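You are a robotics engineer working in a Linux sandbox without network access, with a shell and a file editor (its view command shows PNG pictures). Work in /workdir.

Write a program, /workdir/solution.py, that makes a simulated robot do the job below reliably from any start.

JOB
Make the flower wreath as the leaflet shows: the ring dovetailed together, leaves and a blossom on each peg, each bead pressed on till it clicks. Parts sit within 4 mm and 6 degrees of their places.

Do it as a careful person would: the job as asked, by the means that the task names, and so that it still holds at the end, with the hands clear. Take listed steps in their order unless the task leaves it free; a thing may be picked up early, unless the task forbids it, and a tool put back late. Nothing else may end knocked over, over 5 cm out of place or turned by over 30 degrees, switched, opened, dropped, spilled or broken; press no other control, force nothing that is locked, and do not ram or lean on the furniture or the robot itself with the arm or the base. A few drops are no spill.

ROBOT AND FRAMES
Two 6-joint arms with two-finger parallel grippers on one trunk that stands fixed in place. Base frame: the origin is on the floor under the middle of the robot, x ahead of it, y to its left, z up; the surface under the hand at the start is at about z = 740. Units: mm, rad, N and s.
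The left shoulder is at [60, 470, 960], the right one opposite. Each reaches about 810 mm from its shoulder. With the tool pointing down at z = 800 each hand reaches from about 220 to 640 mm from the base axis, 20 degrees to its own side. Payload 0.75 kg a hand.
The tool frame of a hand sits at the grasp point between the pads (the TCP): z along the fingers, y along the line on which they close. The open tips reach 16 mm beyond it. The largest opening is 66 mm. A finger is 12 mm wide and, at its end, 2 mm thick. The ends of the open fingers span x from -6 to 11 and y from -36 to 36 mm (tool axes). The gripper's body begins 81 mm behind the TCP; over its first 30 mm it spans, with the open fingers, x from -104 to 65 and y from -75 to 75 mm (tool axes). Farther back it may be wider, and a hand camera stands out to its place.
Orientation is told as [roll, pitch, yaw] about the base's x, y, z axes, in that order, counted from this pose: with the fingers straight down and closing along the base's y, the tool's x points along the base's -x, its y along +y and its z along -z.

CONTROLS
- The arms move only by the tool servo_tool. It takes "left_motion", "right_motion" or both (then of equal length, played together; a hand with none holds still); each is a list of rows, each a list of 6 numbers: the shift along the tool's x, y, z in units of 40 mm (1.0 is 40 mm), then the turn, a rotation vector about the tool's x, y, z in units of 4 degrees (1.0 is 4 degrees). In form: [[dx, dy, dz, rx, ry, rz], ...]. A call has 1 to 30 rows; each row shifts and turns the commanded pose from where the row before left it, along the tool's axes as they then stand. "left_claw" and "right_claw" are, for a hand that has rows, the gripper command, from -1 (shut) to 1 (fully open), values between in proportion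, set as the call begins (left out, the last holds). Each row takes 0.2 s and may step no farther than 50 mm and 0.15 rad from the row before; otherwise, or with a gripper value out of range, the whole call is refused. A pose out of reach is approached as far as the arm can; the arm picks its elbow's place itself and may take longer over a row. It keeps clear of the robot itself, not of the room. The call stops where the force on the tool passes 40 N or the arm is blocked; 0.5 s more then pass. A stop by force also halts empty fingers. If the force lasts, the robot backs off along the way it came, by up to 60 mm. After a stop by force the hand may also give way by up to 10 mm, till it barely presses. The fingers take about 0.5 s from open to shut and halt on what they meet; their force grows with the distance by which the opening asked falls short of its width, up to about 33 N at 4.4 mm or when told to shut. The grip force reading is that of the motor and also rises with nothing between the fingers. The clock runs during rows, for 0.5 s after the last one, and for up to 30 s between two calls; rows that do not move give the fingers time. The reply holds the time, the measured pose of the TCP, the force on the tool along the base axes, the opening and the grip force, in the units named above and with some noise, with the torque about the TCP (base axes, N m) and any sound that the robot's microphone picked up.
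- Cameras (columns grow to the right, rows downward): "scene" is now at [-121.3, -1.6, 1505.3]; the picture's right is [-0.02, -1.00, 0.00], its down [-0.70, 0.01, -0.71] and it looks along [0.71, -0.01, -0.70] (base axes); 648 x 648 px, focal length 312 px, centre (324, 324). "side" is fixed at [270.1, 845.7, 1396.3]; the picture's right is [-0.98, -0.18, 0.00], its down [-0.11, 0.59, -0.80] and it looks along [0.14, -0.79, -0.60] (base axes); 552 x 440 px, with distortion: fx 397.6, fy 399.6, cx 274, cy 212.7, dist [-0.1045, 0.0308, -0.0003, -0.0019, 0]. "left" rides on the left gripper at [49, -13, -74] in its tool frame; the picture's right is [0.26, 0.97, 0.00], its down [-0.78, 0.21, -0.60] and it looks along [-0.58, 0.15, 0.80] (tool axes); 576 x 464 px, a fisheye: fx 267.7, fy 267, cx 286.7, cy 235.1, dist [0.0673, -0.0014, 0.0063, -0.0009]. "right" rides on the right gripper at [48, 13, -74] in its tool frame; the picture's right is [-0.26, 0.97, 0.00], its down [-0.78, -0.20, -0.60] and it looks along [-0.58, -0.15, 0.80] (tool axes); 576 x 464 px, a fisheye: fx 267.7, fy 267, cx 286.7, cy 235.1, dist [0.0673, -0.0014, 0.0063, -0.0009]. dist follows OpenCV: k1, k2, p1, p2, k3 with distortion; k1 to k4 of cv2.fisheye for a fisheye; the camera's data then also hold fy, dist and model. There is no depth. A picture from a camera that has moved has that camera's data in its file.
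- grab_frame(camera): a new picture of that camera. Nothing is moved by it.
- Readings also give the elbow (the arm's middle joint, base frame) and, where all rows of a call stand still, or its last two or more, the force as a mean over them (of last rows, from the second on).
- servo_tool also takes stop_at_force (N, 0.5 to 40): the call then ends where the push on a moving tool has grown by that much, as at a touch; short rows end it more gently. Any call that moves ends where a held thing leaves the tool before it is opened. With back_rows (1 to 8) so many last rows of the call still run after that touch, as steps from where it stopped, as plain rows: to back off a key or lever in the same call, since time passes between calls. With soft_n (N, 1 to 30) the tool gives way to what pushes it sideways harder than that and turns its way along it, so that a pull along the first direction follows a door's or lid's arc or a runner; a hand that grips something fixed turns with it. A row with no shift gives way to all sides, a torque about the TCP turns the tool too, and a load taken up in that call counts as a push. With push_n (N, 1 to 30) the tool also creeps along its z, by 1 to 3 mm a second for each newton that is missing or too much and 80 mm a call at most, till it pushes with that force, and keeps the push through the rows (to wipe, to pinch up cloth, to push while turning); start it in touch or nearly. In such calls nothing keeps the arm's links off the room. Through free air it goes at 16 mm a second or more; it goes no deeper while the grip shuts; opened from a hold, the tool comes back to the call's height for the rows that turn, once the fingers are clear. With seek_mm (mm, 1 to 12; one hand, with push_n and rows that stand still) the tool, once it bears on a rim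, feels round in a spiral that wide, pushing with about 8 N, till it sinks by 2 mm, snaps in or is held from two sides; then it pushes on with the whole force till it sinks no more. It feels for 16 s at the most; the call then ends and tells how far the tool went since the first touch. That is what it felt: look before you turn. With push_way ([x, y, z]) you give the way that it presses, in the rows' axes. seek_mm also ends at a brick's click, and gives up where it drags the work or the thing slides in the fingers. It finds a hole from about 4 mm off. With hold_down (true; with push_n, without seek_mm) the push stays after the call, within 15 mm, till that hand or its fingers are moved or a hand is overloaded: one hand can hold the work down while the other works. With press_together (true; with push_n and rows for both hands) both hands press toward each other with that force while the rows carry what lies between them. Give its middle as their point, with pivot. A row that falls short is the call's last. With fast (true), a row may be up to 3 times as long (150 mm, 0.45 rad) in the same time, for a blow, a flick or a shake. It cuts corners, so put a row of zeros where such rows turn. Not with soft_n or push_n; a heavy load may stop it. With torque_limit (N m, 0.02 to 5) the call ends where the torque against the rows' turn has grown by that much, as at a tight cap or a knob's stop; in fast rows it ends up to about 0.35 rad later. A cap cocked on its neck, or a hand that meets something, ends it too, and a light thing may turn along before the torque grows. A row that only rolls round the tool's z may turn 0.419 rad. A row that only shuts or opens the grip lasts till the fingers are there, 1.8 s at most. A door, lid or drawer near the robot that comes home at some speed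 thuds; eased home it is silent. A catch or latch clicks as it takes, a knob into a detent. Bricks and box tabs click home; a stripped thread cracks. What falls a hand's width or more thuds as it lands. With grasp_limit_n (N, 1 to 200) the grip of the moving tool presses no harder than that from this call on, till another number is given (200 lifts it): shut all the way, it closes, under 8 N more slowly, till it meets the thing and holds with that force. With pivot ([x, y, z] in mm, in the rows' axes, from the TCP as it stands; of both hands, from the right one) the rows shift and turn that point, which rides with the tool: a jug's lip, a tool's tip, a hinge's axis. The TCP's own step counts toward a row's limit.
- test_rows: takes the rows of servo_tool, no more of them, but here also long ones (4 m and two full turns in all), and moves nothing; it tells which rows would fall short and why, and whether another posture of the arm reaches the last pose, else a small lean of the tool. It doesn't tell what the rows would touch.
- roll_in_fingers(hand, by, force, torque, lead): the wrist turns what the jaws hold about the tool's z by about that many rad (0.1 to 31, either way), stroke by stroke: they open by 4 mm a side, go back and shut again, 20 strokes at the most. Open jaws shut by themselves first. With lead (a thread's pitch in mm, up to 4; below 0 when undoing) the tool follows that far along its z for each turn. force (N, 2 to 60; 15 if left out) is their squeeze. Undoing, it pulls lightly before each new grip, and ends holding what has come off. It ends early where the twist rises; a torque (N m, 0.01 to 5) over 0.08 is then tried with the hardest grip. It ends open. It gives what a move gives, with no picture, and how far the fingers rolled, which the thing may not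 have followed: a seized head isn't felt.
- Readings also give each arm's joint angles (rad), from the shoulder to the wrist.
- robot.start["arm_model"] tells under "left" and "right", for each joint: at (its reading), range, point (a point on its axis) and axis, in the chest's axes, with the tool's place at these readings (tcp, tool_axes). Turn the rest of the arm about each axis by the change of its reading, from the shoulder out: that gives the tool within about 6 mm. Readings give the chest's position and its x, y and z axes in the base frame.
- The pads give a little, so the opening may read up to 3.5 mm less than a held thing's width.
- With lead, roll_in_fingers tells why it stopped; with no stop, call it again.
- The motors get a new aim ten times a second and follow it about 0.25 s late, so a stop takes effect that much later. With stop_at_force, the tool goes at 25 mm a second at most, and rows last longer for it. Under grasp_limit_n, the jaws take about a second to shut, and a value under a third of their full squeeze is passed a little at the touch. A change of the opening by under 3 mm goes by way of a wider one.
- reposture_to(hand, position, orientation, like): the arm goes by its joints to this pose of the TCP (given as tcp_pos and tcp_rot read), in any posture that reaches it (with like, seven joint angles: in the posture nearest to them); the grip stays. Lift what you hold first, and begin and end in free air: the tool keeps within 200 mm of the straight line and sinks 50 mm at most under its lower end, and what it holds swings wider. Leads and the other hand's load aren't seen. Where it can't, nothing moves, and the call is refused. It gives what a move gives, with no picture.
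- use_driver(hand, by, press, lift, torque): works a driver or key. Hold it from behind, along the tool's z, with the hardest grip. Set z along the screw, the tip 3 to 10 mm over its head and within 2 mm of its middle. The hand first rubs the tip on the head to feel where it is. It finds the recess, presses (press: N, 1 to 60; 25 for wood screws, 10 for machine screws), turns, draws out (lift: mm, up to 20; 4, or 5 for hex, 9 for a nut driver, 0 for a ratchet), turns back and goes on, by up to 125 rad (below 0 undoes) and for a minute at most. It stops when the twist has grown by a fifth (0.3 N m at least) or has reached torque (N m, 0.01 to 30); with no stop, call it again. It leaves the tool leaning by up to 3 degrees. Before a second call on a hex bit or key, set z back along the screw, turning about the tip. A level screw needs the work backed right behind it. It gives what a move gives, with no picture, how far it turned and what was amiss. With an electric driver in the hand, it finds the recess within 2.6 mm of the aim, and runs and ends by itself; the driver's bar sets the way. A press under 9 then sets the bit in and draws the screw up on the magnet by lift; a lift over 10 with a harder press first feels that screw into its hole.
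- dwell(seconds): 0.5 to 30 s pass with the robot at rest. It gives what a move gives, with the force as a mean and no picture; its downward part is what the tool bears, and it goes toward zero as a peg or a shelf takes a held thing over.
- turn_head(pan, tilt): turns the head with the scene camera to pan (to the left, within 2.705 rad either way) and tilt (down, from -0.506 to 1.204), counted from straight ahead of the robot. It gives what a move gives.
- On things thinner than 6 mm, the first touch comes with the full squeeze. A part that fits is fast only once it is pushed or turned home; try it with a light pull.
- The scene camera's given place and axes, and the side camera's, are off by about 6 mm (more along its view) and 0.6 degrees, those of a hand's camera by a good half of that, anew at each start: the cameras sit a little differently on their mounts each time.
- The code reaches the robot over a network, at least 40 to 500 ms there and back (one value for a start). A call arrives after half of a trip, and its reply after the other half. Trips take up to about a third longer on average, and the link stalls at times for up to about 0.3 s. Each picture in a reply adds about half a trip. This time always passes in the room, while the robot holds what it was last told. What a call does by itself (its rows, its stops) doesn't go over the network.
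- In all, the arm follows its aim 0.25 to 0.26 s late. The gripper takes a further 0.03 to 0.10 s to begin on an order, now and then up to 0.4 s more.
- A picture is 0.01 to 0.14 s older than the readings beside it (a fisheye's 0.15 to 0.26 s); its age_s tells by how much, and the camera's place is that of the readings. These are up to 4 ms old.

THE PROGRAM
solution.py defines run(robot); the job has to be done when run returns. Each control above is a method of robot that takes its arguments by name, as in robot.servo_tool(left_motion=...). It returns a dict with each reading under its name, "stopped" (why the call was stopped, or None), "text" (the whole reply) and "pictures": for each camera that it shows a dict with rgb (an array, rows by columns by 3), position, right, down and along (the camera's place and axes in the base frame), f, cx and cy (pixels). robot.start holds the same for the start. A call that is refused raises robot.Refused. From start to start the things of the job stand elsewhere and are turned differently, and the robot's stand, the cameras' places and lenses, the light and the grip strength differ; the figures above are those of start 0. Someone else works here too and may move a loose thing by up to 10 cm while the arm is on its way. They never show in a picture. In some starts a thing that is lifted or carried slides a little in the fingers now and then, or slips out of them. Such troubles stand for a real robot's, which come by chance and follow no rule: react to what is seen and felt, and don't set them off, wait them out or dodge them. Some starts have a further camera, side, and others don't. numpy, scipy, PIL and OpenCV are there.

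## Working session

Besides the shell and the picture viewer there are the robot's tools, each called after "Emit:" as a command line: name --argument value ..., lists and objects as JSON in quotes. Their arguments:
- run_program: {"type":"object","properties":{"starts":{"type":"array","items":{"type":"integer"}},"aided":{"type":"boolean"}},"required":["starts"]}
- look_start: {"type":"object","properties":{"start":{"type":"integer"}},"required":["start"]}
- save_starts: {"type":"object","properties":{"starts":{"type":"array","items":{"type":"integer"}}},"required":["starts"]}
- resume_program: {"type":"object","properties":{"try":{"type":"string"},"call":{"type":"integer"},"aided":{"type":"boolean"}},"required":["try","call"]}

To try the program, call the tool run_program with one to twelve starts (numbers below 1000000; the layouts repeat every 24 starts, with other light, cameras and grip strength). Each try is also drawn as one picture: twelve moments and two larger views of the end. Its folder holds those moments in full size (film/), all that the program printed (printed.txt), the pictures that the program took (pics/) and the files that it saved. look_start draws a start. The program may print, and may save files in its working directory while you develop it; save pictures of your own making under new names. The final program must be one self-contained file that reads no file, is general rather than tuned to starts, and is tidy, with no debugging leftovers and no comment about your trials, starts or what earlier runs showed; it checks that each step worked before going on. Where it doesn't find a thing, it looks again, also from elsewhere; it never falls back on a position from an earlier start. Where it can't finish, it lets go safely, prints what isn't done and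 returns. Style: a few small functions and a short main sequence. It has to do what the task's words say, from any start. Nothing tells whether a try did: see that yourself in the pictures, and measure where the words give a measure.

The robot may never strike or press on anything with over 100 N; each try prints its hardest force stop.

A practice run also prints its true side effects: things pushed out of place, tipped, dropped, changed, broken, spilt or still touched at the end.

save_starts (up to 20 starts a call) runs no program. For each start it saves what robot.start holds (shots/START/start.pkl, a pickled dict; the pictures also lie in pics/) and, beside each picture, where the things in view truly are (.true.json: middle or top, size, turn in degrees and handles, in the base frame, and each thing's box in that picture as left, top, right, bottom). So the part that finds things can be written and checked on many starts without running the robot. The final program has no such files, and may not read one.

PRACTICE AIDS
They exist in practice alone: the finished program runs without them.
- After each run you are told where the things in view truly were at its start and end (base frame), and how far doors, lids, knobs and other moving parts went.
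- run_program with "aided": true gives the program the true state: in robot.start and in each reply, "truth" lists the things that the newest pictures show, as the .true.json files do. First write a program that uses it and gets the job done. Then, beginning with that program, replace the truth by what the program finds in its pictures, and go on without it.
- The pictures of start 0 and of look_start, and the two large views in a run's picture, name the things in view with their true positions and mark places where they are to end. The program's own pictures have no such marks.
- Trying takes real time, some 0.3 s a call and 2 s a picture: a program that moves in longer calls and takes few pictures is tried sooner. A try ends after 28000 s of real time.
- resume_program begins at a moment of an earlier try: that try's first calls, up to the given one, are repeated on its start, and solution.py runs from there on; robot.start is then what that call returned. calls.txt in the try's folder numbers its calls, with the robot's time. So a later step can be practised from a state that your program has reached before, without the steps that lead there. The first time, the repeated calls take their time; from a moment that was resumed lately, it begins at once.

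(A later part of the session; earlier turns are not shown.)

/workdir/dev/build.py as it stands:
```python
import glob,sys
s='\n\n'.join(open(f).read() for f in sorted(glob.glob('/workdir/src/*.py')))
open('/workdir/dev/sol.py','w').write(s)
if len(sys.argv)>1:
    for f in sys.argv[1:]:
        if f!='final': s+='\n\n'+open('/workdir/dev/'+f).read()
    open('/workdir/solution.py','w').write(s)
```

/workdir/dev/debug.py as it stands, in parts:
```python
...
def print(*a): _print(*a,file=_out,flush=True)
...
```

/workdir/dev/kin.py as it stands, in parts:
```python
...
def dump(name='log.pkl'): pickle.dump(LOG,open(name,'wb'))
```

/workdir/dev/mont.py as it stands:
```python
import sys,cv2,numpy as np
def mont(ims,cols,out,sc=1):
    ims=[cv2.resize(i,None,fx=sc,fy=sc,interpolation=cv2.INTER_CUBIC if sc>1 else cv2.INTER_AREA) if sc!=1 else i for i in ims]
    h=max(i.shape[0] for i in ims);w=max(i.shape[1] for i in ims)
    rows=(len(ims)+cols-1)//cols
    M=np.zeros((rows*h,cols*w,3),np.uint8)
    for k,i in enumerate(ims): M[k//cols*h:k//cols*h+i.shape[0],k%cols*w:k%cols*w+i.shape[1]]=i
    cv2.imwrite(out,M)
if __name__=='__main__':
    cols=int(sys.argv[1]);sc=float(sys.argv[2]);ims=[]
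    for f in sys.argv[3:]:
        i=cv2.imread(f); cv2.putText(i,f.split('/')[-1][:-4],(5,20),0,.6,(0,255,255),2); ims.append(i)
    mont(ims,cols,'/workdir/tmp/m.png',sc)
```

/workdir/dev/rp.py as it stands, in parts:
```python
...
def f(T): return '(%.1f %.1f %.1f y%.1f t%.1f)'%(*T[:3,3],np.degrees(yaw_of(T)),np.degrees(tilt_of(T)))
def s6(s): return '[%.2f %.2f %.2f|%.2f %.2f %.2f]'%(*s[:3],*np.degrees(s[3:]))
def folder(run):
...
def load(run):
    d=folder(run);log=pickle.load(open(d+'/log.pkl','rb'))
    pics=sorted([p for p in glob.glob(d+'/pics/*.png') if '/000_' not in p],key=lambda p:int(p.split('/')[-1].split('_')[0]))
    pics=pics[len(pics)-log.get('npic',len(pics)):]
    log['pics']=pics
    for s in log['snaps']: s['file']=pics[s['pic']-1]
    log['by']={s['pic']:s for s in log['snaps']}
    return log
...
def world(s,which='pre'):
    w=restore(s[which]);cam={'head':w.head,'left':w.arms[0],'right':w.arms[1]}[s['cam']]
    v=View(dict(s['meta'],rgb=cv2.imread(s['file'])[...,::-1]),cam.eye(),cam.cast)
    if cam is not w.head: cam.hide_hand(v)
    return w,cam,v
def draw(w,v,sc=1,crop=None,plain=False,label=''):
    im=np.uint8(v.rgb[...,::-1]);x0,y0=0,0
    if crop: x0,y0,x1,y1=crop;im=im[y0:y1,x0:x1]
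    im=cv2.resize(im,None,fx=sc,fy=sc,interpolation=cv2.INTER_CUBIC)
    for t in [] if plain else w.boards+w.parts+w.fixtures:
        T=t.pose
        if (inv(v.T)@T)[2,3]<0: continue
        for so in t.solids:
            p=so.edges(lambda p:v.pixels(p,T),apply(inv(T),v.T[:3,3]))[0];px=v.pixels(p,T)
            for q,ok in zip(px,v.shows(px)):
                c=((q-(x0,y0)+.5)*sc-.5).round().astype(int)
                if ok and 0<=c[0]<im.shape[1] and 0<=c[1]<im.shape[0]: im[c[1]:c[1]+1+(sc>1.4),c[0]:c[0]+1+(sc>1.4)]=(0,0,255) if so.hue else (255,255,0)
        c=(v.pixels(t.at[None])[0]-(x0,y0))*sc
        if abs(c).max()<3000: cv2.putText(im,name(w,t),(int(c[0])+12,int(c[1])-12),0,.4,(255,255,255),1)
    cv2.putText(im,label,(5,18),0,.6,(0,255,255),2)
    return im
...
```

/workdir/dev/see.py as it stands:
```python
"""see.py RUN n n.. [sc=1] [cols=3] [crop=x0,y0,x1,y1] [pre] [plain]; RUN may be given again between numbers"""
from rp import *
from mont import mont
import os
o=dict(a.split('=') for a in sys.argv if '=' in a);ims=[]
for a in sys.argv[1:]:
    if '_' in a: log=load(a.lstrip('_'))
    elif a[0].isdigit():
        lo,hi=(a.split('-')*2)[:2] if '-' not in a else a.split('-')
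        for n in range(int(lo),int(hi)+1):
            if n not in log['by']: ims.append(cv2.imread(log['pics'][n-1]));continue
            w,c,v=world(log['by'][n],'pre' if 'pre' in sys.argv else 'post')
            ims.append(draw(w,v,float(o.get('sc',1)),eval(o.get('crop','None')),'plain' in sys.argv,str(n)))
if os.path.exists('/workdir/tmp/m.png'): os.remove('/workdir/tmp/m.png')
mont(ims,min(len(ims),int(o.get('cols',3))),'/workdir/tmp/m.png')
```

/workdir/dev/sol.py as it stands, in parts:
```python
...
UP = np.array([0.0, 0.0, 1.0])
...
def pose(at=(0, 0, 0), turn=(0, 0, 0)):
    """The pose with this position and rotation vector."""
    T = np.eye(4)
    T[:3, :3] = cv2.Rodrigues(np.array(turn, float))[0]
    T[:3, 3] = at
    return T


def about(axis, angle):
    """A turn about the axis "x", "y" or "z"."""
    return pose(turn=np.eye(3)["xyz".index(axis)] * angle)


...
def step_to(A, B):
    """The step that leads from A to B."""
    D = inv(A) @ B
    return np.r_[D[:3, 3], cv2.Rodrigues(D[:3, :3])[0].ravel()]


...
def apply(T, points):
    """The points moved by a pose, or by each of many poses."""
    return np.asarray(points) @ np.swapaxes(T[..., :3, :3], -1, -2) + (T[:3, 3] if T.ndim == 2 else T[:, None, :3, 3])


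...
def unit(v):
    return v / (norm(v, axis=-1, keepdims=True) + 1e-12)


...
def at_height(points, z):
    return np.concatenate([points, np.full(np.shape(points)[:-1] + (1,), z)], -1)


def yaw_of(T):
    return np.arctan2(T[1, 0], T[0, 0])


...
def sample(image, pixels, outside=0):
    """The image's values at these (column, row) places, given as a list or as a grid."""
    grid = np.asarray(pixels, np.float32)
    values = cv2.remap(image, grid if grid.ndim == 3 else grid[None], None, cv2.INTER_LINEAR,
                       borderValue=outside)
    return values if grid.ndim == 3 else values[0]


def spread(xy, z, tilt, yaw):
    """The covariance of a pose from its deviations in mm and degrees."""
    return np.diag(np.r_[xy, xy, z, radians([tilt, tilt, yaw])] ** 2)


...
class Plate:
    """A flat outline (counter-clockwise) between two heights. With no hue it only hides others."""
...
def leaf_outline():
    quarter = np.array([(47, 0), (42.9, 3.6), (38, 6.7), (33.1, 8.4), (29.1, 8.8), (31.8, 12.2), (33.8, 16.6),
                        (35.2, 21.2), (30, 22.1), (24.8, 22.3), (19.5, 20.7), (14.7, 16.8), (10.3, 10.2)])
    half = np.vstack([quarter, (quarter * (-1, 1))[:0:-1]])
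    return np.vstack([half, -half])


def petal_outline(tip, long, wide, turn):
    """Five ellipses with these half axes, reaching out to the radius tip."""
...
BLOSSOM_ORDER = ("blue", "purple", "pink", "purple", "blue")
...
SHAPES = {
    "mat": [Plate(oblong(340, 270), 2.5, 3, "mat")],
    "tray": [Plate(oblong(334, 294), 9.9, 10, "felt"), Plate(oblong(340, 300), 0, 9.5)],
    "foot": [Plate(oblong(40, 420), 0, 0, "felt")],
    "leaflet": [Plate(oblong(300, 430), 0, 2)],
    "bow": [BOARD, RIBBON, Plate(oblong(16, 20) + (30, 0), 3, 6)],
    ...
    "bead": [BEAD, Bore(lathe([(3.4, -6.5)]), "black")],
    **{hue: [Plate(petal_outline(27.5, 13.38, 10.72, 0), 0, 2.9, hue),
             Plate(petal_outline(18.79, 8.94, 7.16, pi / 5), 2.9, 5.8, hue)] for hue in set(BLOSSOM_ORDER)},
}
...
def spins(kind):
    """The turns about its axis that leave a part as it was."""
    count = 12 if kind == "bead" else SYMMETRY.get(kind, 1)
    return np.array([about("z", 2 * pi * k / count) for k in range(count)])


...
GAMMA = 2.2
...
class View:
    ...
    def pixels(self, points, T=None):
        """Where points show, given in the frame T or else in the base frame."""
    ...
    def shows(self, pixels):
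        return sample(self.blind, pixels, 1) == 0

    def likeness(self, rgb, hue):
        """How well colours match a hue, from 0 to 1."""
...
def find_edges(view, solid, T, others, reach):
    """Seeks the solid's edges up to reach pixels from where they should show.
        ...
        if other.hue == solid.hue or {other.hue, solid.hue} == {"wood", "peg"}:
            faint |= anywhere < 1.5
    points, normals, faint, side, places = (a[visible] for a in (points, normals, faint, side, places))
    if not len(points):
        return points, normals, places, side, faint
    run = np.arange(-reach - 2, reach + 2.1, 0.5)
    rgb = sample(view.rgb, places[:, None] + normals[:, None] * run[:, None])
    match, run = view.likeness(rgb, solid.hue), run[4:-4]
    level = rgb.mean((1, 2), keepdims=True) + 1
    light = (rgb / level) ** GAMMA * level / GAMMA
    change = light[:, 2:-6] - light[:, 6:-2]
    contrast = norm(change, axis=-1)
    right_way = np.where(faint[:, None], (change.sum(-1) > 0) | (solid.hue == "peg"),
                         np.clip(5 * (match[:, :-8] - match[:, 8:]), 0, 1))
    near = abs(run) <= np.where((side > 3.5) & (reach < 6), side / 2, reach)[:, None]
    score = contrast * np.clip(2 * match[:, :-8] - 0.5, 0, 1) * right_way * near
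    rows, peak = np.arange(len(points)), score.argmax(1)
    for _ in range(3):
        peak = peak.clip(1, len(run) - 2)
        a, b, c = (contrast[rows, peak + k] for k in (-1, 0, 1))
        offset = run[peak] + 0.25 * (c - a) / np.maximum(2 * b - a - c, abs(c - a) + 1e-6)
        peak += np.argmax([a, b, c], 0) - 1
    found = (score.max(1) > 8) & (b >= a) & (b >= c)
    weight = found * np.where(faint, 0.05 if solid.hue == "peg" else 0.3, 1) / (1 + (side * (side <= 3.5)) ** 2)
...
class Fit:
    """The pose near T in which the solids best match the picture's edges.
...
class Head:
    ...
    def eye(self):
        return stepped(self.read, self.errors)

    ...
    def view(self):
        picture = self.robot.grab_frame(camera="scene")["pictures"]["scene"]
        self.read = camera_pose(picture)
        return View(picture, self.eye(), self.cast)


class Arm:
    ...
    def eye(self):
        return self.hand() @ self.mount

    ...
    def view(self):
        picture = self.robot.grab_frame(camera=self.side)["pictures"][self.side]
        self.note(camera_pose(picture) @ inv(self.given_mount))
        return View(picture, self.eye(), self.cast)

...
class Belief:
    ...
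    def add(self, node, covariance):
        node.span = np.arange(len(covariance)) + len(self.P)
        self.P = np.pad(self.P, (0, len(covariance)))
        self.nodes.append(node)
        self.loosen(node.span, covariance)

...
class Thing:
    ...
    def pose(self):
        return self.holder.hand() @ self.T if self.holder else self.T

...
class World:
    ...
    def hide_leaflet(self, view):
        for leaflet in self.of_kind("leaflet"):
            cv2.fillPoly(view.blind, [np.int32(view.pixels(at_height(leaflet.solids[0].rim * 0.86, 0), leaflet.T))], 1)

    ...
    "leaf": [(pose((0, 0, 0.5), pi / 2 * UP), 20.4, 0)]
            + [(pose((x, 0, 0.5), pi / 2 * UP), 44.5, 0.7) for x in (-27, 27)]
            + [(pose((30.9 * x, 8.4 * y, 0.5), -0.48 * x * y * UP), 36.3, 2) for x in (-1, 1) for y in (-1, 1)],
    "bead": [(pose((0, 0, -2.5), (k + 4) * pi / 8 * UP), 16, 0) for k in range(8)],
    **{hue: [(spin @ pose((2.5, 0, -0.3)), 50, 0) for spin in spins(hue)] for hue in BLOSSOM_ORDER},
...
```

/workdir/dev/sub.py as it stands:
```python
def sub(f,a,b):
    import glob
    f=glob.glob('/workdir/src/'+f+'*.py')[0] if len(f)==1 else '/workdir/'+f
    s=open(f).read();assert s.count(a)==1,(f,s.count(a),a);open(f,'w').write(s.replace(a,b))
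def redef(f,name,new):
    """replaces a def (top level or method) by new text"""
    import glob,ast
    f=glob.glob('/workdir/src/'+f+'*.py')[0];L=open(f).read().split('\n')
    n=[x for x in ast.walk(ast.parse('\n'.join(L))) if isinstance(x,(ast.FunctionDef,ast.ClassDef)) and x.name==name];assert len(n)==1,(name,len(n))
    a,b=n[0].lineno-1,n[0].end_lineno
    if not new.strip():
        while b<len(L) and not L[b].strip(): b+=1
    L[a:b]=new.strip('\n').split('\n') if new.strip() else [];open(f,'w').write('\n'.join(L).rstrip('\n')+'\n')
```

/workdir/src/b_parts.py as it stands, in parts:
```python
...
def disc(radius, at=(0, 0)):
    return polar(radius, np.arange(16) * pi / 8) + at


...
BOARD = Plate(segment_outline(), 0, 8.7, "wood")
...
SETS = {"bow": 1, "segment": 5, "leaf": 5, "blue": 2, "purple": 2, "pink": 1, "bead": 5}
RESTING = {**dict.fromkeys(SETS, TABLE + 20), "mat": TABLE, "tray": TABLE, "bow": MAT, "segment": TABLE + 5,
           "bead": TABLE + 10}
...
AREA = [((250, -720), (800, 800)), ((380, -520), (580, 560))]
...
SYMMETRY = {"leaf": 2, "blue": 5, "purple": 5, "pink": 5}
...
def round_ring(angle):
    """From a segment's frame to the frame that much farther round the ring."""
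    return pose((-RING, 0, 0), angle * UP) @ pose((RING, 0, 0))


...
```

View /workdir/tmp/m.png

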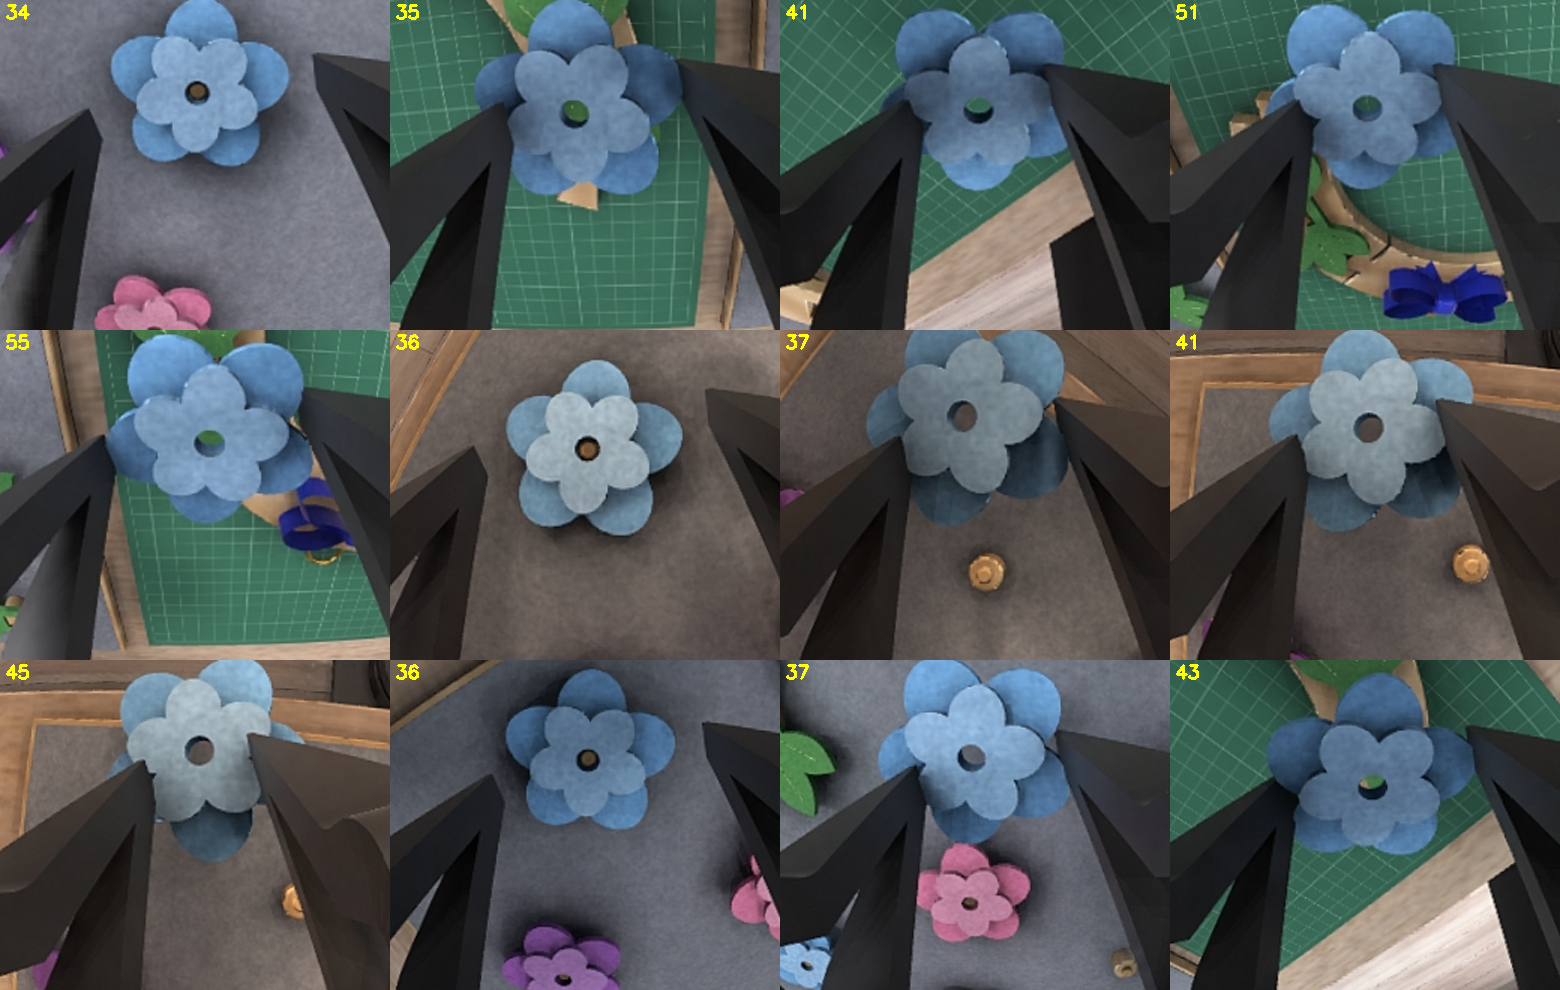

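```bash
cd /workdir && cat > dev/e1.py <<'E'
from sub import *
sub('dev/rp.py',"v.T[:3,3]))[0];px=v.pixels(p,T)","v.T[:3,3]))[0]\n            if not len(p): continue\n            px=v.pixels(p,T)")
E
python3 dev/e1.py; python3 dev/see.py 18_19 1 15 17 18 40 41 cols=3 sc=1 && echo ok
```

```text
ok
```

View /workdir/tmp/m.png

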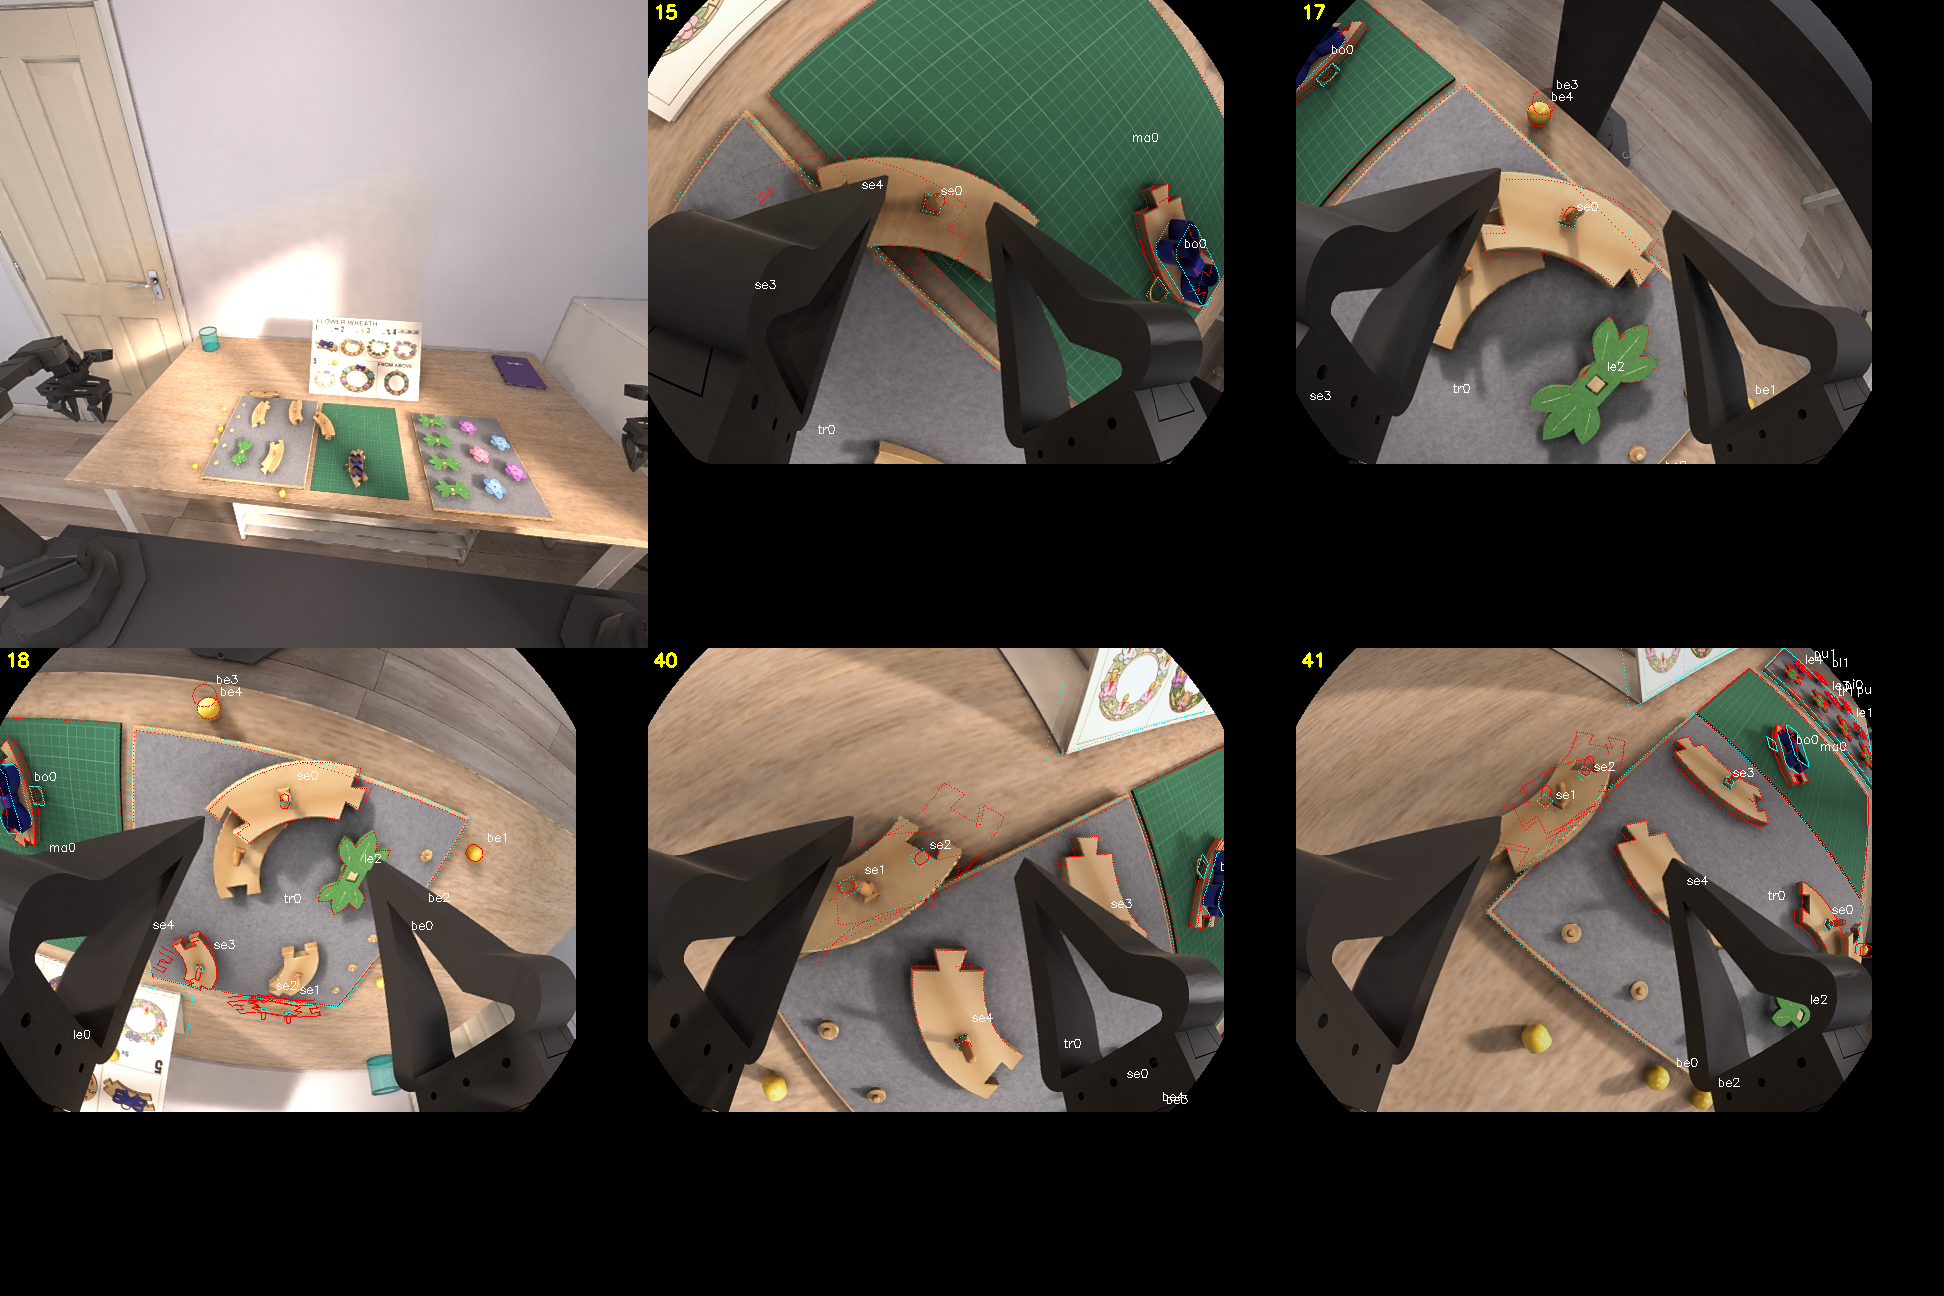

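```bash
cd /workdir; python3 dev/see.py 18_15 2 3 17_4 2 cols=3 sc=1 pre && echo ok
```

```text
ok
```

View /workdir/tmp/m.png

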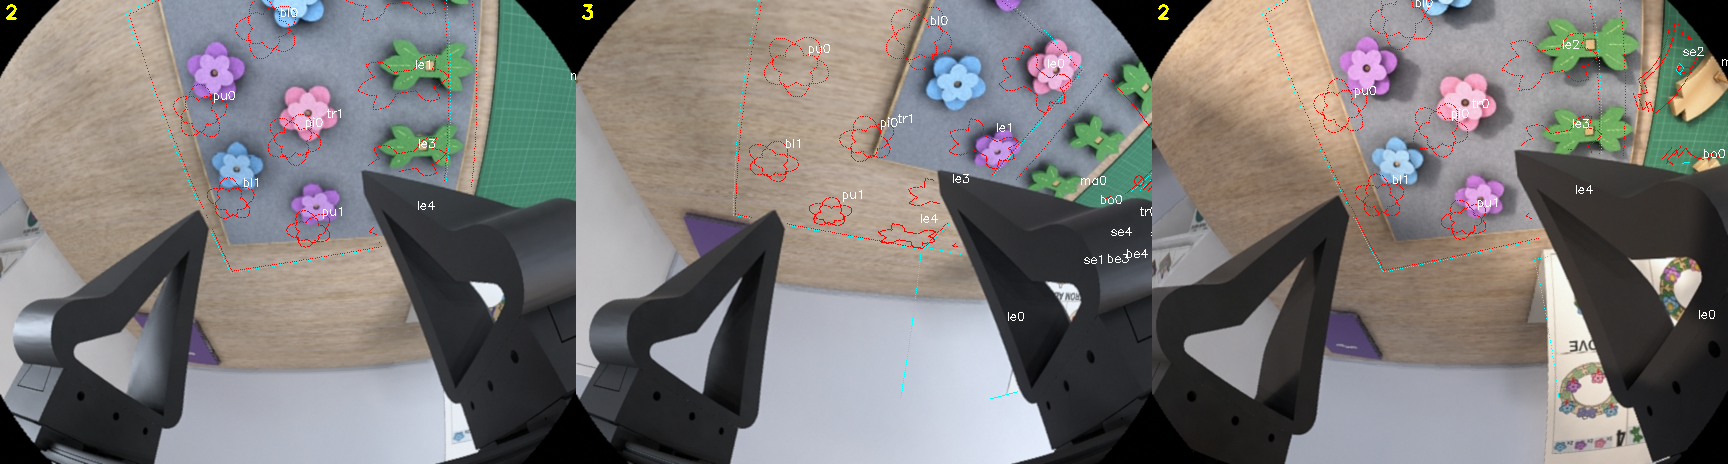

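```bash
cd /workdir && cat > dev/e1.py <<'E'
from sub import *
sub('b','''[Plate(petal_outline(27.5, 13.38, 10.72, 0), 0, 2.9, hue),
             Plate(petal_outline(18.79, 8.94, 7.16, pi / 5), 2.9, 5.8, hue)]''','''[Plate(petal_outline(28, 13.6, 10.9, 0), 0, 3, hue),
             Plate(petal_outline(19.15, 9.1, 7.3, pi / 5), 3, 6, hue)]''')
sub('b','''    return np.vstack([half, -half])''','''    return np.vstack([half, -half]) * 1.005''')
sub('f','''
            + [(pose((x, 0, 0.5), pi / 2 * UP), 44.5, 0.7) for x in (-27, 27)]
            + [(pose((30.9 * x, 8.4 * y, 0.5), -0.48 * x * y * UP), 36.3, 2) for x in (-1, 1) for y in (-1, 1)],''',''' + [(pose((x, 0, 0.5), pi / 2 * UP), 44.5, 0.7) for x in (-27, 27)],''')
E
python3 dev/e1.py; python3 dev/build.py
cat > dev/bench.py <<'E'
"""cases(): (run, pic, world, view, [(kind, T, shown, dist, elev)]) with true poses in my part frames"""
from rp import *
import sol
NAME={'leaf spray':'leaf','ring segment':'segment','bow segment':'bow','felt blossom':'blossom'}
def true_pose(x):
    k=NAME[x['name']];c=np.array(x['centre']);yaw=radians(x['yaw'])
    z=x['foot_top_z'][0]+(x['foot_top_z'][1]-x['foot_top_z'][0]-x['size'][2])/2
    if k=='segment': return pose((c[0],c[1],z),(yaw+pi/2)*UP)@pose((5,-2.5,0))
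    if k=='bow': return pose((c[0],c[1],z),(yaw+pi/2)*UP)@pose((-4,-2.5,0))
    return pose((c[0],c[1],z),(yaw+(radians(18) if k=='blossom' else 0))*UP)
RUNS=['17_%d'%i for i in range(12) if i!=4]+['18_%d'%i for i in(12,13,14,16,17,19)]
def cases(runs=RUNS,pics=lambda n:n<14 or n%7==0):
    for r in runs:
        log=load(r)
        for s in log['snaps']:
            if not pics(s['pic']) or not s['truth'] or len(s['seen'])<2 or s['cam']=='head': continue
            w,c,v=world(s,'post')
            if c.held: continue
            w.hide_leaflet(v);tr=[]
            for x in s['truth']:
                T=true_pose(x);k=NAME[x['name']];so=SHAPES['blue' if k=='blossom' else k][0];e=v.T[:3,3]-T[:3,3]
                tr.append((k,T,v.shows(v.pixels(at_height(so.rim,so.high),T)).mean(),norm(e),unit(e)[2],x['tilt']))
            yield r,s['pic'],w,v,tr
E
cat > dev/a.py <<'E'
from bench import *
import collections
D=collections.defaultdict(list);n=0
for r,p,w,v,tr in cases(pics=lambda n:n==13):
    for k,T,*_ in tr:
        t=min((t for t in w.parts if t.kind==k or k=='blossom' and t.kind in BLOSSOM_ORDER),key=lambda t:norm(t.at-T[:3,3]))
        s=step_to(T,t.T);per=2*pi/len(spins(t.kind));s[5]=(yaw_of(inv(T)@t.T)+per/2)%per-per/2
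        D[k].append(s)
for k in D: print(k,s6(np.median(D[k],0)),s6(np.median(abs(D[k]-np.median(D[k],0)),0)))
print(sum(1 for _ in cases()))
E
python3 dev/a.py
```

```text
bow [-0.13 4.84 -0.19|0.01 0.23 -0.34] [5.82 2.07 0.17|0.15 0.19 0.28]
segment [-0.88 6.14 -1.03|-0.00 0.00 0.06] [4.25 4.47 0.78|0.39 0.39 0.34]
leaf [-1.28 -1.91 -0.18|0.00 0.01 -0.17] [3.38 4.17 0.14|0.02 0.03 0.36]
blossom [-2.71 0.53 0.19|0.02 -0.05 -0.24] [4.73 3.37 0.08|0.02 0.04 0.41]
265
```

```bash
cd /workdir && sed -i 's/pose((5,-2.5,0))/pose((5,3,0))/; s/pose((-4,-2.5,0))/pose((-4,3,0))/' dev/bench.py && cat > dev/t_disc.py <<'E'
from bench import *
import collections
from multiprocessing import Pool
cv2.setNumThreads(1)
def search2(view, kind, low, high, z, count, eps=0.02):
    solid = SHAPES[kind][0]
    cell = 2 if solid is BOARD else 1.5 if kind in SETS else 4
    half = int((norm(solid.outline, axis=1).max() + 8) / cell)
    axes = [np.arange(a - half * cell, b + (half + 1) * cell, cell) for a, b in zip(low, high)]
    pixels = view.pixels(at_height(np.stack(np.meshgrid(*axes), -1), z + solid.high * (kind != "bead")))
    rgb, shown = sample(view.rgb, pixels), view.shows(pixels)
    match = np.float32(view.likeness(rgb, solid.hue))
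    g = np.dstack(np.gradient(cv2.GaussianBlur(match, (0, 0), 1)))
    g = np.float32(g / (norm(g, axis=-1, keepdims=True) + eps) * (cv2.erode(np.uint8(shown), np.ones((3, 3))))[..., None])
    yaws = [0] if kind == "bead" else np.arange(0, 2 * pi / SYMMETRY.get(kind, 1), radians(7.5))
    best, turn = -np.inf, 0.0
    for yaw in yaws:
        stamp = np.zeros((2 * half + 1,) * 2, np.float32)
        outline = apply(about("z", yaw), at_height(solid.outline, 0))[:, :2]
        cv2.fillPoly(stamp, [np.int32((outline / cell + half) * 16)], 1, shift=4)
        stamp = np.dstack(np.gradient(cv2.GaussianBlur(stamp, (0, 0), 0.7)))
        score = cv2.matchTemplate(g, stamp / norm(stamp, axis=-1).sum(), cv2.TM_CCORR)
        best, turn = np.maximum(best, score), np.where(score > best, yaw, turn)
    places = []
    for _ in range(count):
        _, score, _, (column, row) = cv2.minMaxLoc(best)
        places.append((score, pose((axes[0][column + half], axes[1][row + half], z), UP * turn[row, column])))
        cv2.circle(best, (column, row), int(0.8 * np.ptp(solid.outline, axis=0).min() / cell), -9, -1)
    return places
VAR={'old':search,'edge':search2}
def job(run):
    rows=[]
    for r,p,w,v,tr in cases([run]):
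        good=[t for t in tr if t[0] in('segment','bow') and t[2]>.7 and t[3]<330 and t[4]>.55]
        if not good: continue
        lo,hi=np.maximum(v.T[:2,3]-260,AREA[0][0]),np.minimum(v.T[:2,3]+260,AREA[0][1])
        for name,fn in VAR.items():
            t0=time.time();c=fn(v,'segment',lo,hi,745,5)+(fn(v,'bow',lo,hi,745,1) if name=='old' else []);dt=time.time()-t0
            for k,T,sh,d,el,tilt in good:
                m=[(sc,abs(step_to(T,C)[5])) for sc,C in c if norm(C[:2,3]-T[:2,3])<22 and abs(step_to(T,C)[5])<.3]
                rows.append((name,r,p,k,int(T[2,3]<742 or tilt>0),m[0][0] if m else 0,dt))
            for sc,C in c:
                if not any(norm(C[:2,3]-T[:2,3])<22 and abs(step_to(T,C)[5])<.3 for k,T,*_ in tr): rows.append((name,r,p,'false',0,sc,dt));break
    return rows
if __name__=='__main__':
    rows=sum(Pool(2).map(job,RUNS),[]);pickle.dump(rows,open('/workdir/tmp/disc.pkl','wb'))
    for key in sorted({(r[0],r[3],r[4]) for r in rows}):
        s=np.array([r[5] for r in rows if (r[0],r[3],r[4])==key]);print(key,len(s),'missed',(s==0).sum(),np.percentile(s[s!=0],[0,5,25,50,95,100]),'t %.2f'%np.mean([r[6] for r in rows if r[0]==key[0]]))
E
time python3 dev/t_disc.py
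```

```text
('edge', 'bow', 0) 75 missed 1 [0.38 0.41 0.49 0.54 0.69 0.78] t 0.21
('edge', 'false', 0) 160 missed 0 [0.32 0.34 0.37 0.4  0.51 0.82] t 0.21
('edge', 'segment', 0) 136 missed 2 [0.34 0.49 0.64 0.77 0.85 0.88] t 0.21
('edge', 'segment', 1) 55 missed 2 [0.39 0.48 0.52 0.58 0.71 0.72] t 0.21
('old', 'bow', 0) 75 missed 3 [0.38 0.41 0.47 0.5  0.56 0.61] t 0.15
('old', 'false', 0) 160 missed 0 [0.22 0.31 0.43 0.48 0.61 0.69] t 0.15
('old', 'segment', 0) 136 missed 12 [0.28 0.46 0.67 0.74 0.86 0.88] t 0.15
('old', 'segment', 1) 55 missed 3 [0.33 0.5  0.6  0.67 0.77 0.79] t 0.15
real	0m33.063s
user	1m2.540s
sys	0m1.444s
```

```bash
cd /workdir && cp -r src tmp/src18 && cat > dev/e1.py <<'E'
from sub import *
redef('c','search','''
def slopes_of(image, blur):
    return np.dstack(np.gradient(cv2.GaussianBlur(np.float32(image), (0, 0), blur)))


def search(view, kind, low, high, z, count):
    """The count best places for a thing that lies flat at height z, between the corners low and high.

    Gives (score, pose) pairs, best first. The score is the share of the outline where its colour ends.
    """
    solid = SHAPES[kind][0]
    cell = 2 if solid is BOARD else 1.5 if kind in SETS else 4
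    half = int((norm(solid.outline, axis=1).max() + 8) / cell)
    axes = [np.arange(a - half * cell, b + (half + 1) * cell, cell) for a, b in zip(low, high)]
    pixels = view.pixels(at_height(np.stack(np.meshgrid(*axes), -1), z + solid.high * (kind != "bead")))
    rgb, shown = sample(view.rgb, pixels), view.shows(pixels)
    match = view.likeness(rgb, solid.hue)
    slopes = slopes_of(match, 1)
    inside = np.clip(2.5 * cv2.dilate(match, np.ones((5, 5))) - 0.5, 0, 1)
    slopes *= (inside * cv2.erode(np.uint8(shown), None) / (norm(slopes, axis=-1) + 0.02))[..., None]
    if kind not in SETS:
        yaws = radians(np.arange(-12.5, 13, 2.5))
    else:
        yaws = [0] if kind == "bead" else np.arange(0, 2 * pi / SYMMETRY.get(kind, 1), radians(7.5))
    best, turn = -np.inf, 0.0
    for yaw in yaws:
        stamp = np.zeros((2 * half + 1,) * 2, np.float32)
        outline = apply(about("z", yaw), at_height(solid.outline, 0))[:, :2]
        stamp = slopes_of(cv2.fillPoly(stamp, [np.int32((outline / cell + half) * 16)], 1, shift=4), 0.7)
        score = cv2.matchTemplate(slopes, stamp / norm(stamp, axis=-1).sum(), cv2.TM_CCORR)
        best, turn = np.maximum(best, score), np.where(score > best, yaw, turn)
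    if solid is BOARD:
        ribbon = cv2.dilate(np.float32(view.likeness(rgb, "navy") > 0.3) * shown, np.ones((4, 4)))
        best *= (cv2.GaussianBlur(ribbon, (0, 0), 15 / cell)[half:-half, half:-half] > 0.08) == (kind == "bow")
    places = []
    for _ in range(count):
        _, score, _, (column, row) = cv2.minMaxLoc(best)
        places.append((score, pose((axes[0][column + half], axes[1][row + half], z), UP * turn[row, column])))
        cv2.circle(best, (column, row), int(0.8 * np.ptp(solid.outline, axis=0).min() / cell), -9, -1)
    return places
''')
E
python3 dev/e1.py; python3 dev/build.py
cat > dev/t_disc.py <<'E'
from bench import *
from multiprocessing import Pool
cv2.setNumThreads(1)
def job(run):
    rows=[]
    for r,p,w,v,tr in cases([run]):
        lo,hi=np.maximum(v.T[:2,3]-260,AREA[0][0]),np.minimum(v.T[:2,3]+260,AREA[0][1]);eye=v.T[:3,3]
        got=set()
        for kind in SETS:
            K='blossom' if kind in BLOSSOM_ORDER else kind
            for sc,C in search(v,kind,lo,hi,RESTING[kind],SETS[kind]+2):
                if sc<.3 or unit(eye-C[:3,3])[2]<.5: continue
                ti=.1 if kind=='bead' else 7
                F=Fit(v,SHAPES[kind],C,spread(8,8,ti,8))
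                if not F.hits: continue
                per=2*pi/len(spins(kind))
                m=[i for i,(k,T,*_) in enumerate(tr) if k==K and norm(F.T[:2,3]-T[:2,3])<22 and abs((yaw_of(inv(T)@F.T)+per/2)%per-per/2)<.12]
                rows.append((r,p,K,bool(m),sc,F.share,F.hits,v.shows(v.pixels(at_height(SHAPES[kind][0].rim,0),F.T)).mean(),F.T,norm(eye-F.T[:3,3])))
                if m and F.share>.6: got.add(m[0])
        for i,t in enumerate(tr):
            if t[2]>.7 and t[3]<330 and t[4]>.55 and (abs(t[1][:2,3]-eye[:2])<250).all(): rows.append((r,p,t[0],'want',i in got,t))
    return rows
if __name__=='__main__':
    rows=sum(Pool(2).map(job,RUNS),[]);pickle.dump(rows,open('/workdir/tmp/disc.pkl','wb'))
    for K in('segment','bow','leaf','blossom'):
        W=[r for r in rows if r[2]==K and r[3]=='want'];print(K,'wanted',len(W),'missed',[(r[0],r[1],int(r[5][1][2,3]),r[5][5]) for r in W if not r[4]])
        for ok in(True,False):
            a=np.array([r[4:8] for r in rows if r[2]==K and r[3] is ok and r[7]>.6])
            if len(a): print('  ',ok,len(a),'score',np.percentile(a[:,0],[1,10,50,90,99,100]),'share',np.percentile(a[:,1],[1,10,50,90,99,100]))
        print('   FP',[(r[0],r[1],round(r[5],2),r[6],round(r[7],2)) for r in rows if r[2]==K and r[3] is False and r[5]>.55 and r[7]>.5][:12])
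E
time python3 dev/t_disc.py | sed 's/np.float64//g'
```

```text
segment wanted 190 missed [('17_1', 11, 749, 6), ('17_2', 21, 748, 12), ('17_8', 11, 747, 9), ('17_9', 9, 747, 11), ('17_9', 10, 745, 6), ('18_12', 42, 743, 0), ('18_13', 7, 743, 0), ('18_13', 13, 743, 0), ('18_13', 56, 743, 0), ('18_14', 7, 750, 0), ('18_16', 56, 743, 0), ('18_16', 63, 743, 0), ('18_16', 70, 743, 0), ('18_16', 77, 743, 0), ('18_17', 7, 747, 4), ('18_19', 11, 746, 13), ('18_19', 11, 747, 7), ('18_19', 21, 746, 13), ('18_19', 28, 746, 13), ('18_19', 56, 759, 11), ('18_19', 56, 750, 0)]
   True 257 score [0.33 0.45 0.64 0.83 0.86 0.87] share [0.35 0.55 0.85 0.96 0.97 0.98]
   False 572 score [0.3  0.31 0.34 0.39 0.47 0.56] share [0.05 0.12 0.21 0.4  0.57 0.65]
   FP [('17_0', 49, (0.57), 119, (0.65)), ('17_5', 12, (0.58), 113, (0.63)), ('17_7', 8, (0.57), 86, (1.0)), ('17_9', 10, (0.57), 148, (1.0)), ('17_9', 10, (0.57), 110, (0.65)), ('17_10', 10, (0.59), 75, (0.57)), ('18_13', 21, (0.61), 95, (0.6)), ('18_17', 9, (0.65), 131, (0.69)), ('18_19', 10, (0.59), 74, (0.62)), ('18_19', 56, (0.63), 73, (0.66))]
bow wanted 75 missed [('17_8', 70, 743, 0), ('18_16', 28, 743, 0)]
   True 83 score [0.31 0.39 0.51 0.65 0.76 0.77] share [0.25 0.69 0.83 0.91 0.93 0.93]
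   False 26 score [0.3  0.3  0.33 0.43 0.5  0.5 ] share [0.07 0.14 0.33 0.49 0.53 0.53]
   FP []
leaf wanted 171 missed [('17_9', 5, 760, 0), ('17_9', 5, 760, 0), ('17_9', 6, 760, 0), ('17_9', 6, 760, 0)]
   True 198 score [0.39 0.57 0.81 0.87 0.88 0.88] share [0.64 0.84 0.94 0.98 0.99 0.99]
   False 4 score [0.32 0.45 0.83 0.86 0.86 0.86] share [0.32 0.48 0.92 0.96 0.98 0.98]
   FP [('17_9', 5, (0.93), 168, (1.0)), ('17_9', 5, (0.98), 163, (0.95)), ('17_9', 6, (0.92), 189, (1.0))]
blossom wanted 200 missed [('17_9', 3, 760, 0), ('17_9', 3, 760, 0), ('17_9', 3, 760, 0), ('17_9', 4, 760, 0), ('17_9', 4, 760, 0), ('17_9', 5, 760, 0)]
   True 212 score [0.45 0.56 0.86 0.88 0.89 0.89] share [0.94 0.99 1.   1.   1.   1.  ]
   False 7 score [0.51 0.53 0.86 0.88 0.88 0.88] share [1. 1. 1. 1. 1. 1.]
   FP [('17_9', 3, (1.0), 169, (1.0)), ('17_9', 3, (1.0), 155, (1.0)), ('17_9', 3, (1.0), 170, (1.0)), ('17_9', 3, (1.0), 98, (0.62)), ('17_9', 3, (1.0), 116, (0.69)), ('17_9', 4, (1.0), 172, (1.0)), ('17_9', 4, (1.0), 173, (1.0))]
real	2m59.592s
user	5m33.116s
sys	0m5.030s
```

```bash
cd /workdir && cat > dev/a.py <<'E'
from bench import *
from mont import mont
rows=pickle.load(open('/workdir/tmp/disc.pkl','rb'));ims=[]
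for R in rows:
    if R[2] in('segment',) and R[3]=='want' and not R[4] and R[1]<30:
        r,p=R[:2];T=R[5][1]
        for _,_,w,v,tr in cases([r],lambda n:n==p):
            c=v.pixels(T[None,:3,3])[0];h=int(75*v.focal[0]/R[5][3]);sc=130/h
            M=np.array([[sc,0,130-sc*c[0]],[0,sc,130-sc*c[1]]]);im=cv2.warpAffine(np.uint8(v.rgb[...,::-1]),M,(260,260),flags=cv2.INTER_CUBIC)
            F=[x for x in rows if x[:3]==R[:3] and x[3]!='want' and norm(x[8][:2,3]-T[:2,3])<40];txt='%s:%d t%d'%(r,p,R[5][5])
            if F:
                F=max(F,key=lambda x:x[5]);P,N,found,W,need=find_edges(v,BOARD,F[8],[],2);px=v.pixels(P,F[8]);txt+=' %.2f %.2f'%F[4:6]
                for q,ok in zip(px@M[:,:2].T+M[:,2],(W>0)&(norm(found-px,axis=1)<1.1)): cv2.circle(im,tuple(np.int32(q)),0,(0,255,0) if ok else (0,0,255),-1)
            cv2.putText(im,txt,(3,14),0,.5,(0,255,255),1);ims.append(im)
mont(ims,5,'/workdir/tmp/m.png')
E
rm tmp/m.png; python3 dev/a.py
```

```text
(no output)
```

View /workdir/tmp/m.png

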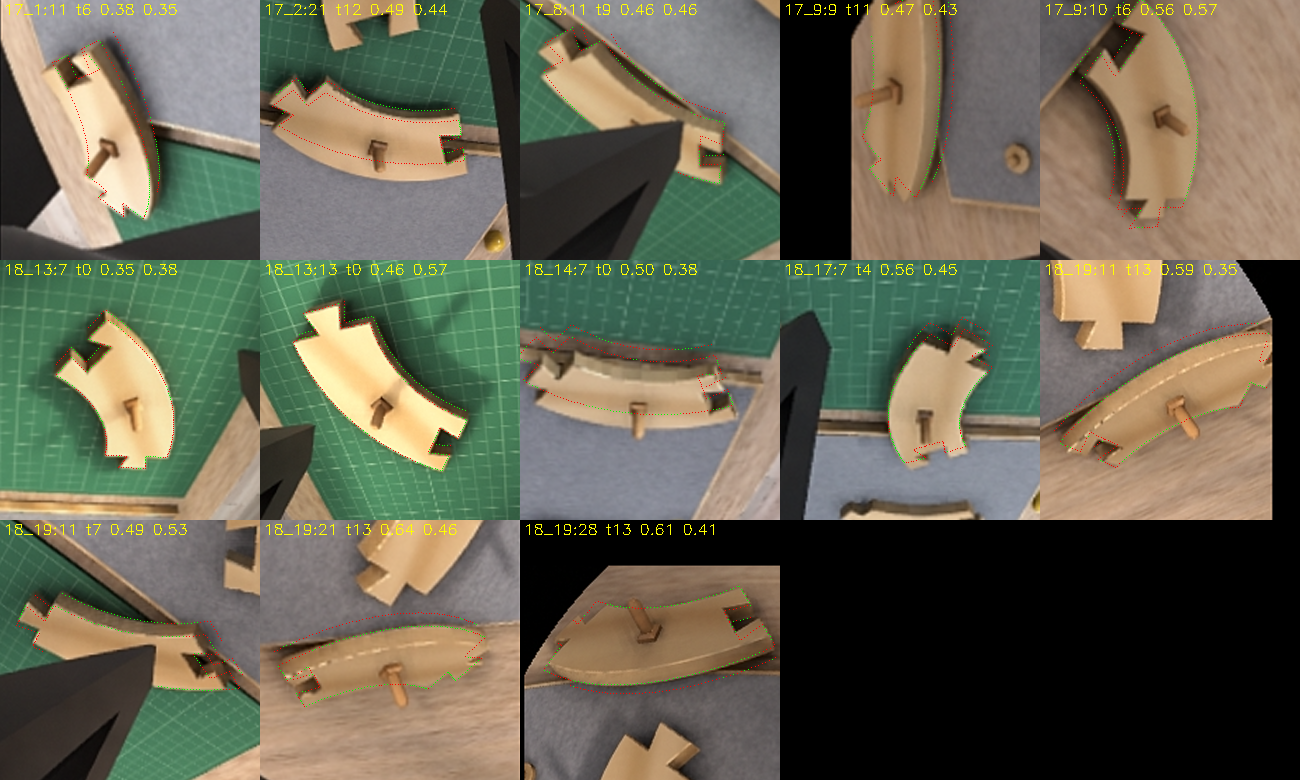

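```bash
cd /workdir && cat > dev/e1.py <<'E'
from sub import *
sub('c','''    change = light[:, 2:-6] - light[:, 6:-2]
    contrast = norm(change, axis=-1)
''','''    change, contrast = rgb[:, 2:-6] - rgb[:, 6:-2], norm(light[:, 2:-6] - light[:, 6:-2], axis=-1)
''')
sub('c','''    score = contrast * np.clip''','''    score = norm(change, axis=-1) * np.clip''')
sub('c','''    level = rgb.mean((1, 2), keepdims=True) + 1
    light = (rgb / level) ** GAMMA * level / GAMMA
''','''    light = rgb ** GAMMA
''')
sub('c','''def slopes_of(''','''def best_fit(view, solids, T, prior, others, guesses):
    """The best fit from any of the guesses. A segment that fits poorly is also tried slid, tipped and shifted."""
    fit = max((Fit(view, solids, T, prior, others, guess) for guess in guesses), key=lambda fit: fit.merit)
    for _ in range(2):
        if solids[0] is not BOARD or not 0.3 < fit.share < 0.8:
            break
        away = pose(5 * unit((fit.T - view.T)[:3, 3] * (1, 1, 0)))
        guesses = [shift @ fit.T @ change for shift in (pose(), away)
                   for change in (pose(), round_ring(0.09), round_ring(-0.09), about("y", 0.2), about("y", -0.2))]
        fit = max([fit] + [Fit(view, solids, T, prior, others, guess) for guess in guesses], key=lambda fit: fit.merit)
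    return fit


def slopes_of(''')
sub('dev/t_disc.py',"F=Fit(v,SHAPES[kind],C,spread(8,8,ti,8))","F=best_fit(v,SHAPES[kind],C,spread(8,8,ti,8),[],[None]) if sc>.37 else Fit(v,SHAPES[kind],C,spread(8,8,ti,8))")
sub('dev/t_disc.py',"for kind in SETS:","for kind in ('segment','bow'):")
sub('dev/t_disc.py',"if sc<.3 or","if sc<.33 or")
sub('dev/t_disc.py',"in('segment','bow','leaf','blossom')","in('segment','bow')")
sub('dev/t_disc.py',"cases([run]):","cases([run],lambda n:n<14 or n in(14,21,28)):")
E
python3 dev/e1.py; python3 dev/build.py; time python3 dev/t_disc.py | sed 's/np.float64//g'
```

```text
segment wanted 168 missed [('17_1', 11, 749, 6), ('17_8', 11, 747, 9), ('17_9', 10, 745, 6), ('18_13', 7, 743, 0), ('18_13', 13, 743, 0), ('18_14', 7, 750, 0)]
   True 232 score [0.36 0.47 0.66 0.83 0.86 0.87] share [0.4  0.75 0.87 0.95 0.97 0.98]
   False 338 score [0.33 0.34 0.36 0.4  0.5  0.56] share [0.06 0.13 0.22 0.43 0.59 0.65]
   FP [('17_0', 9, (0.59), 99, (1.0)), ('17_5', 12, (0.58), 115, (0.62)), ('17_7', 8, (0.6), 103, (1.0)), ('17_7', 8, (0.61), 112, (1.0)), ('17_7', 11, (0.62), 119, (1.0)), ('17_9', 10, (0.55), 155, (1.0)), ('17_10', 10, (0.65), 85, (0.66)), ('18_16', 28, (0.57), 127, (1.0)), ('18_19', 10, (0.58), 80, (0.61)), ('18_19', 21, (0.57), 109, (1.0))]
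bow wanted 62 missed [('17_8', 13, 743, 0), ('18_16', 28, 743, 0)]
   True 67 score [0.34 0.41 0.51 0.64 0.76 0.77] share [0.36 0.78 0.86 0.9  0.93 0.93]
   False 6 score [0.34 0.34 0.35 0.49 0.5  0.5 ] share [0.19 0.21 0.44 0.58 0.62 0.62]
   FP [('18_16', 28, (0.62), 110, (1.0))]
real	1m11.087s
user	2m12.794s
sys	0m0.966s
```

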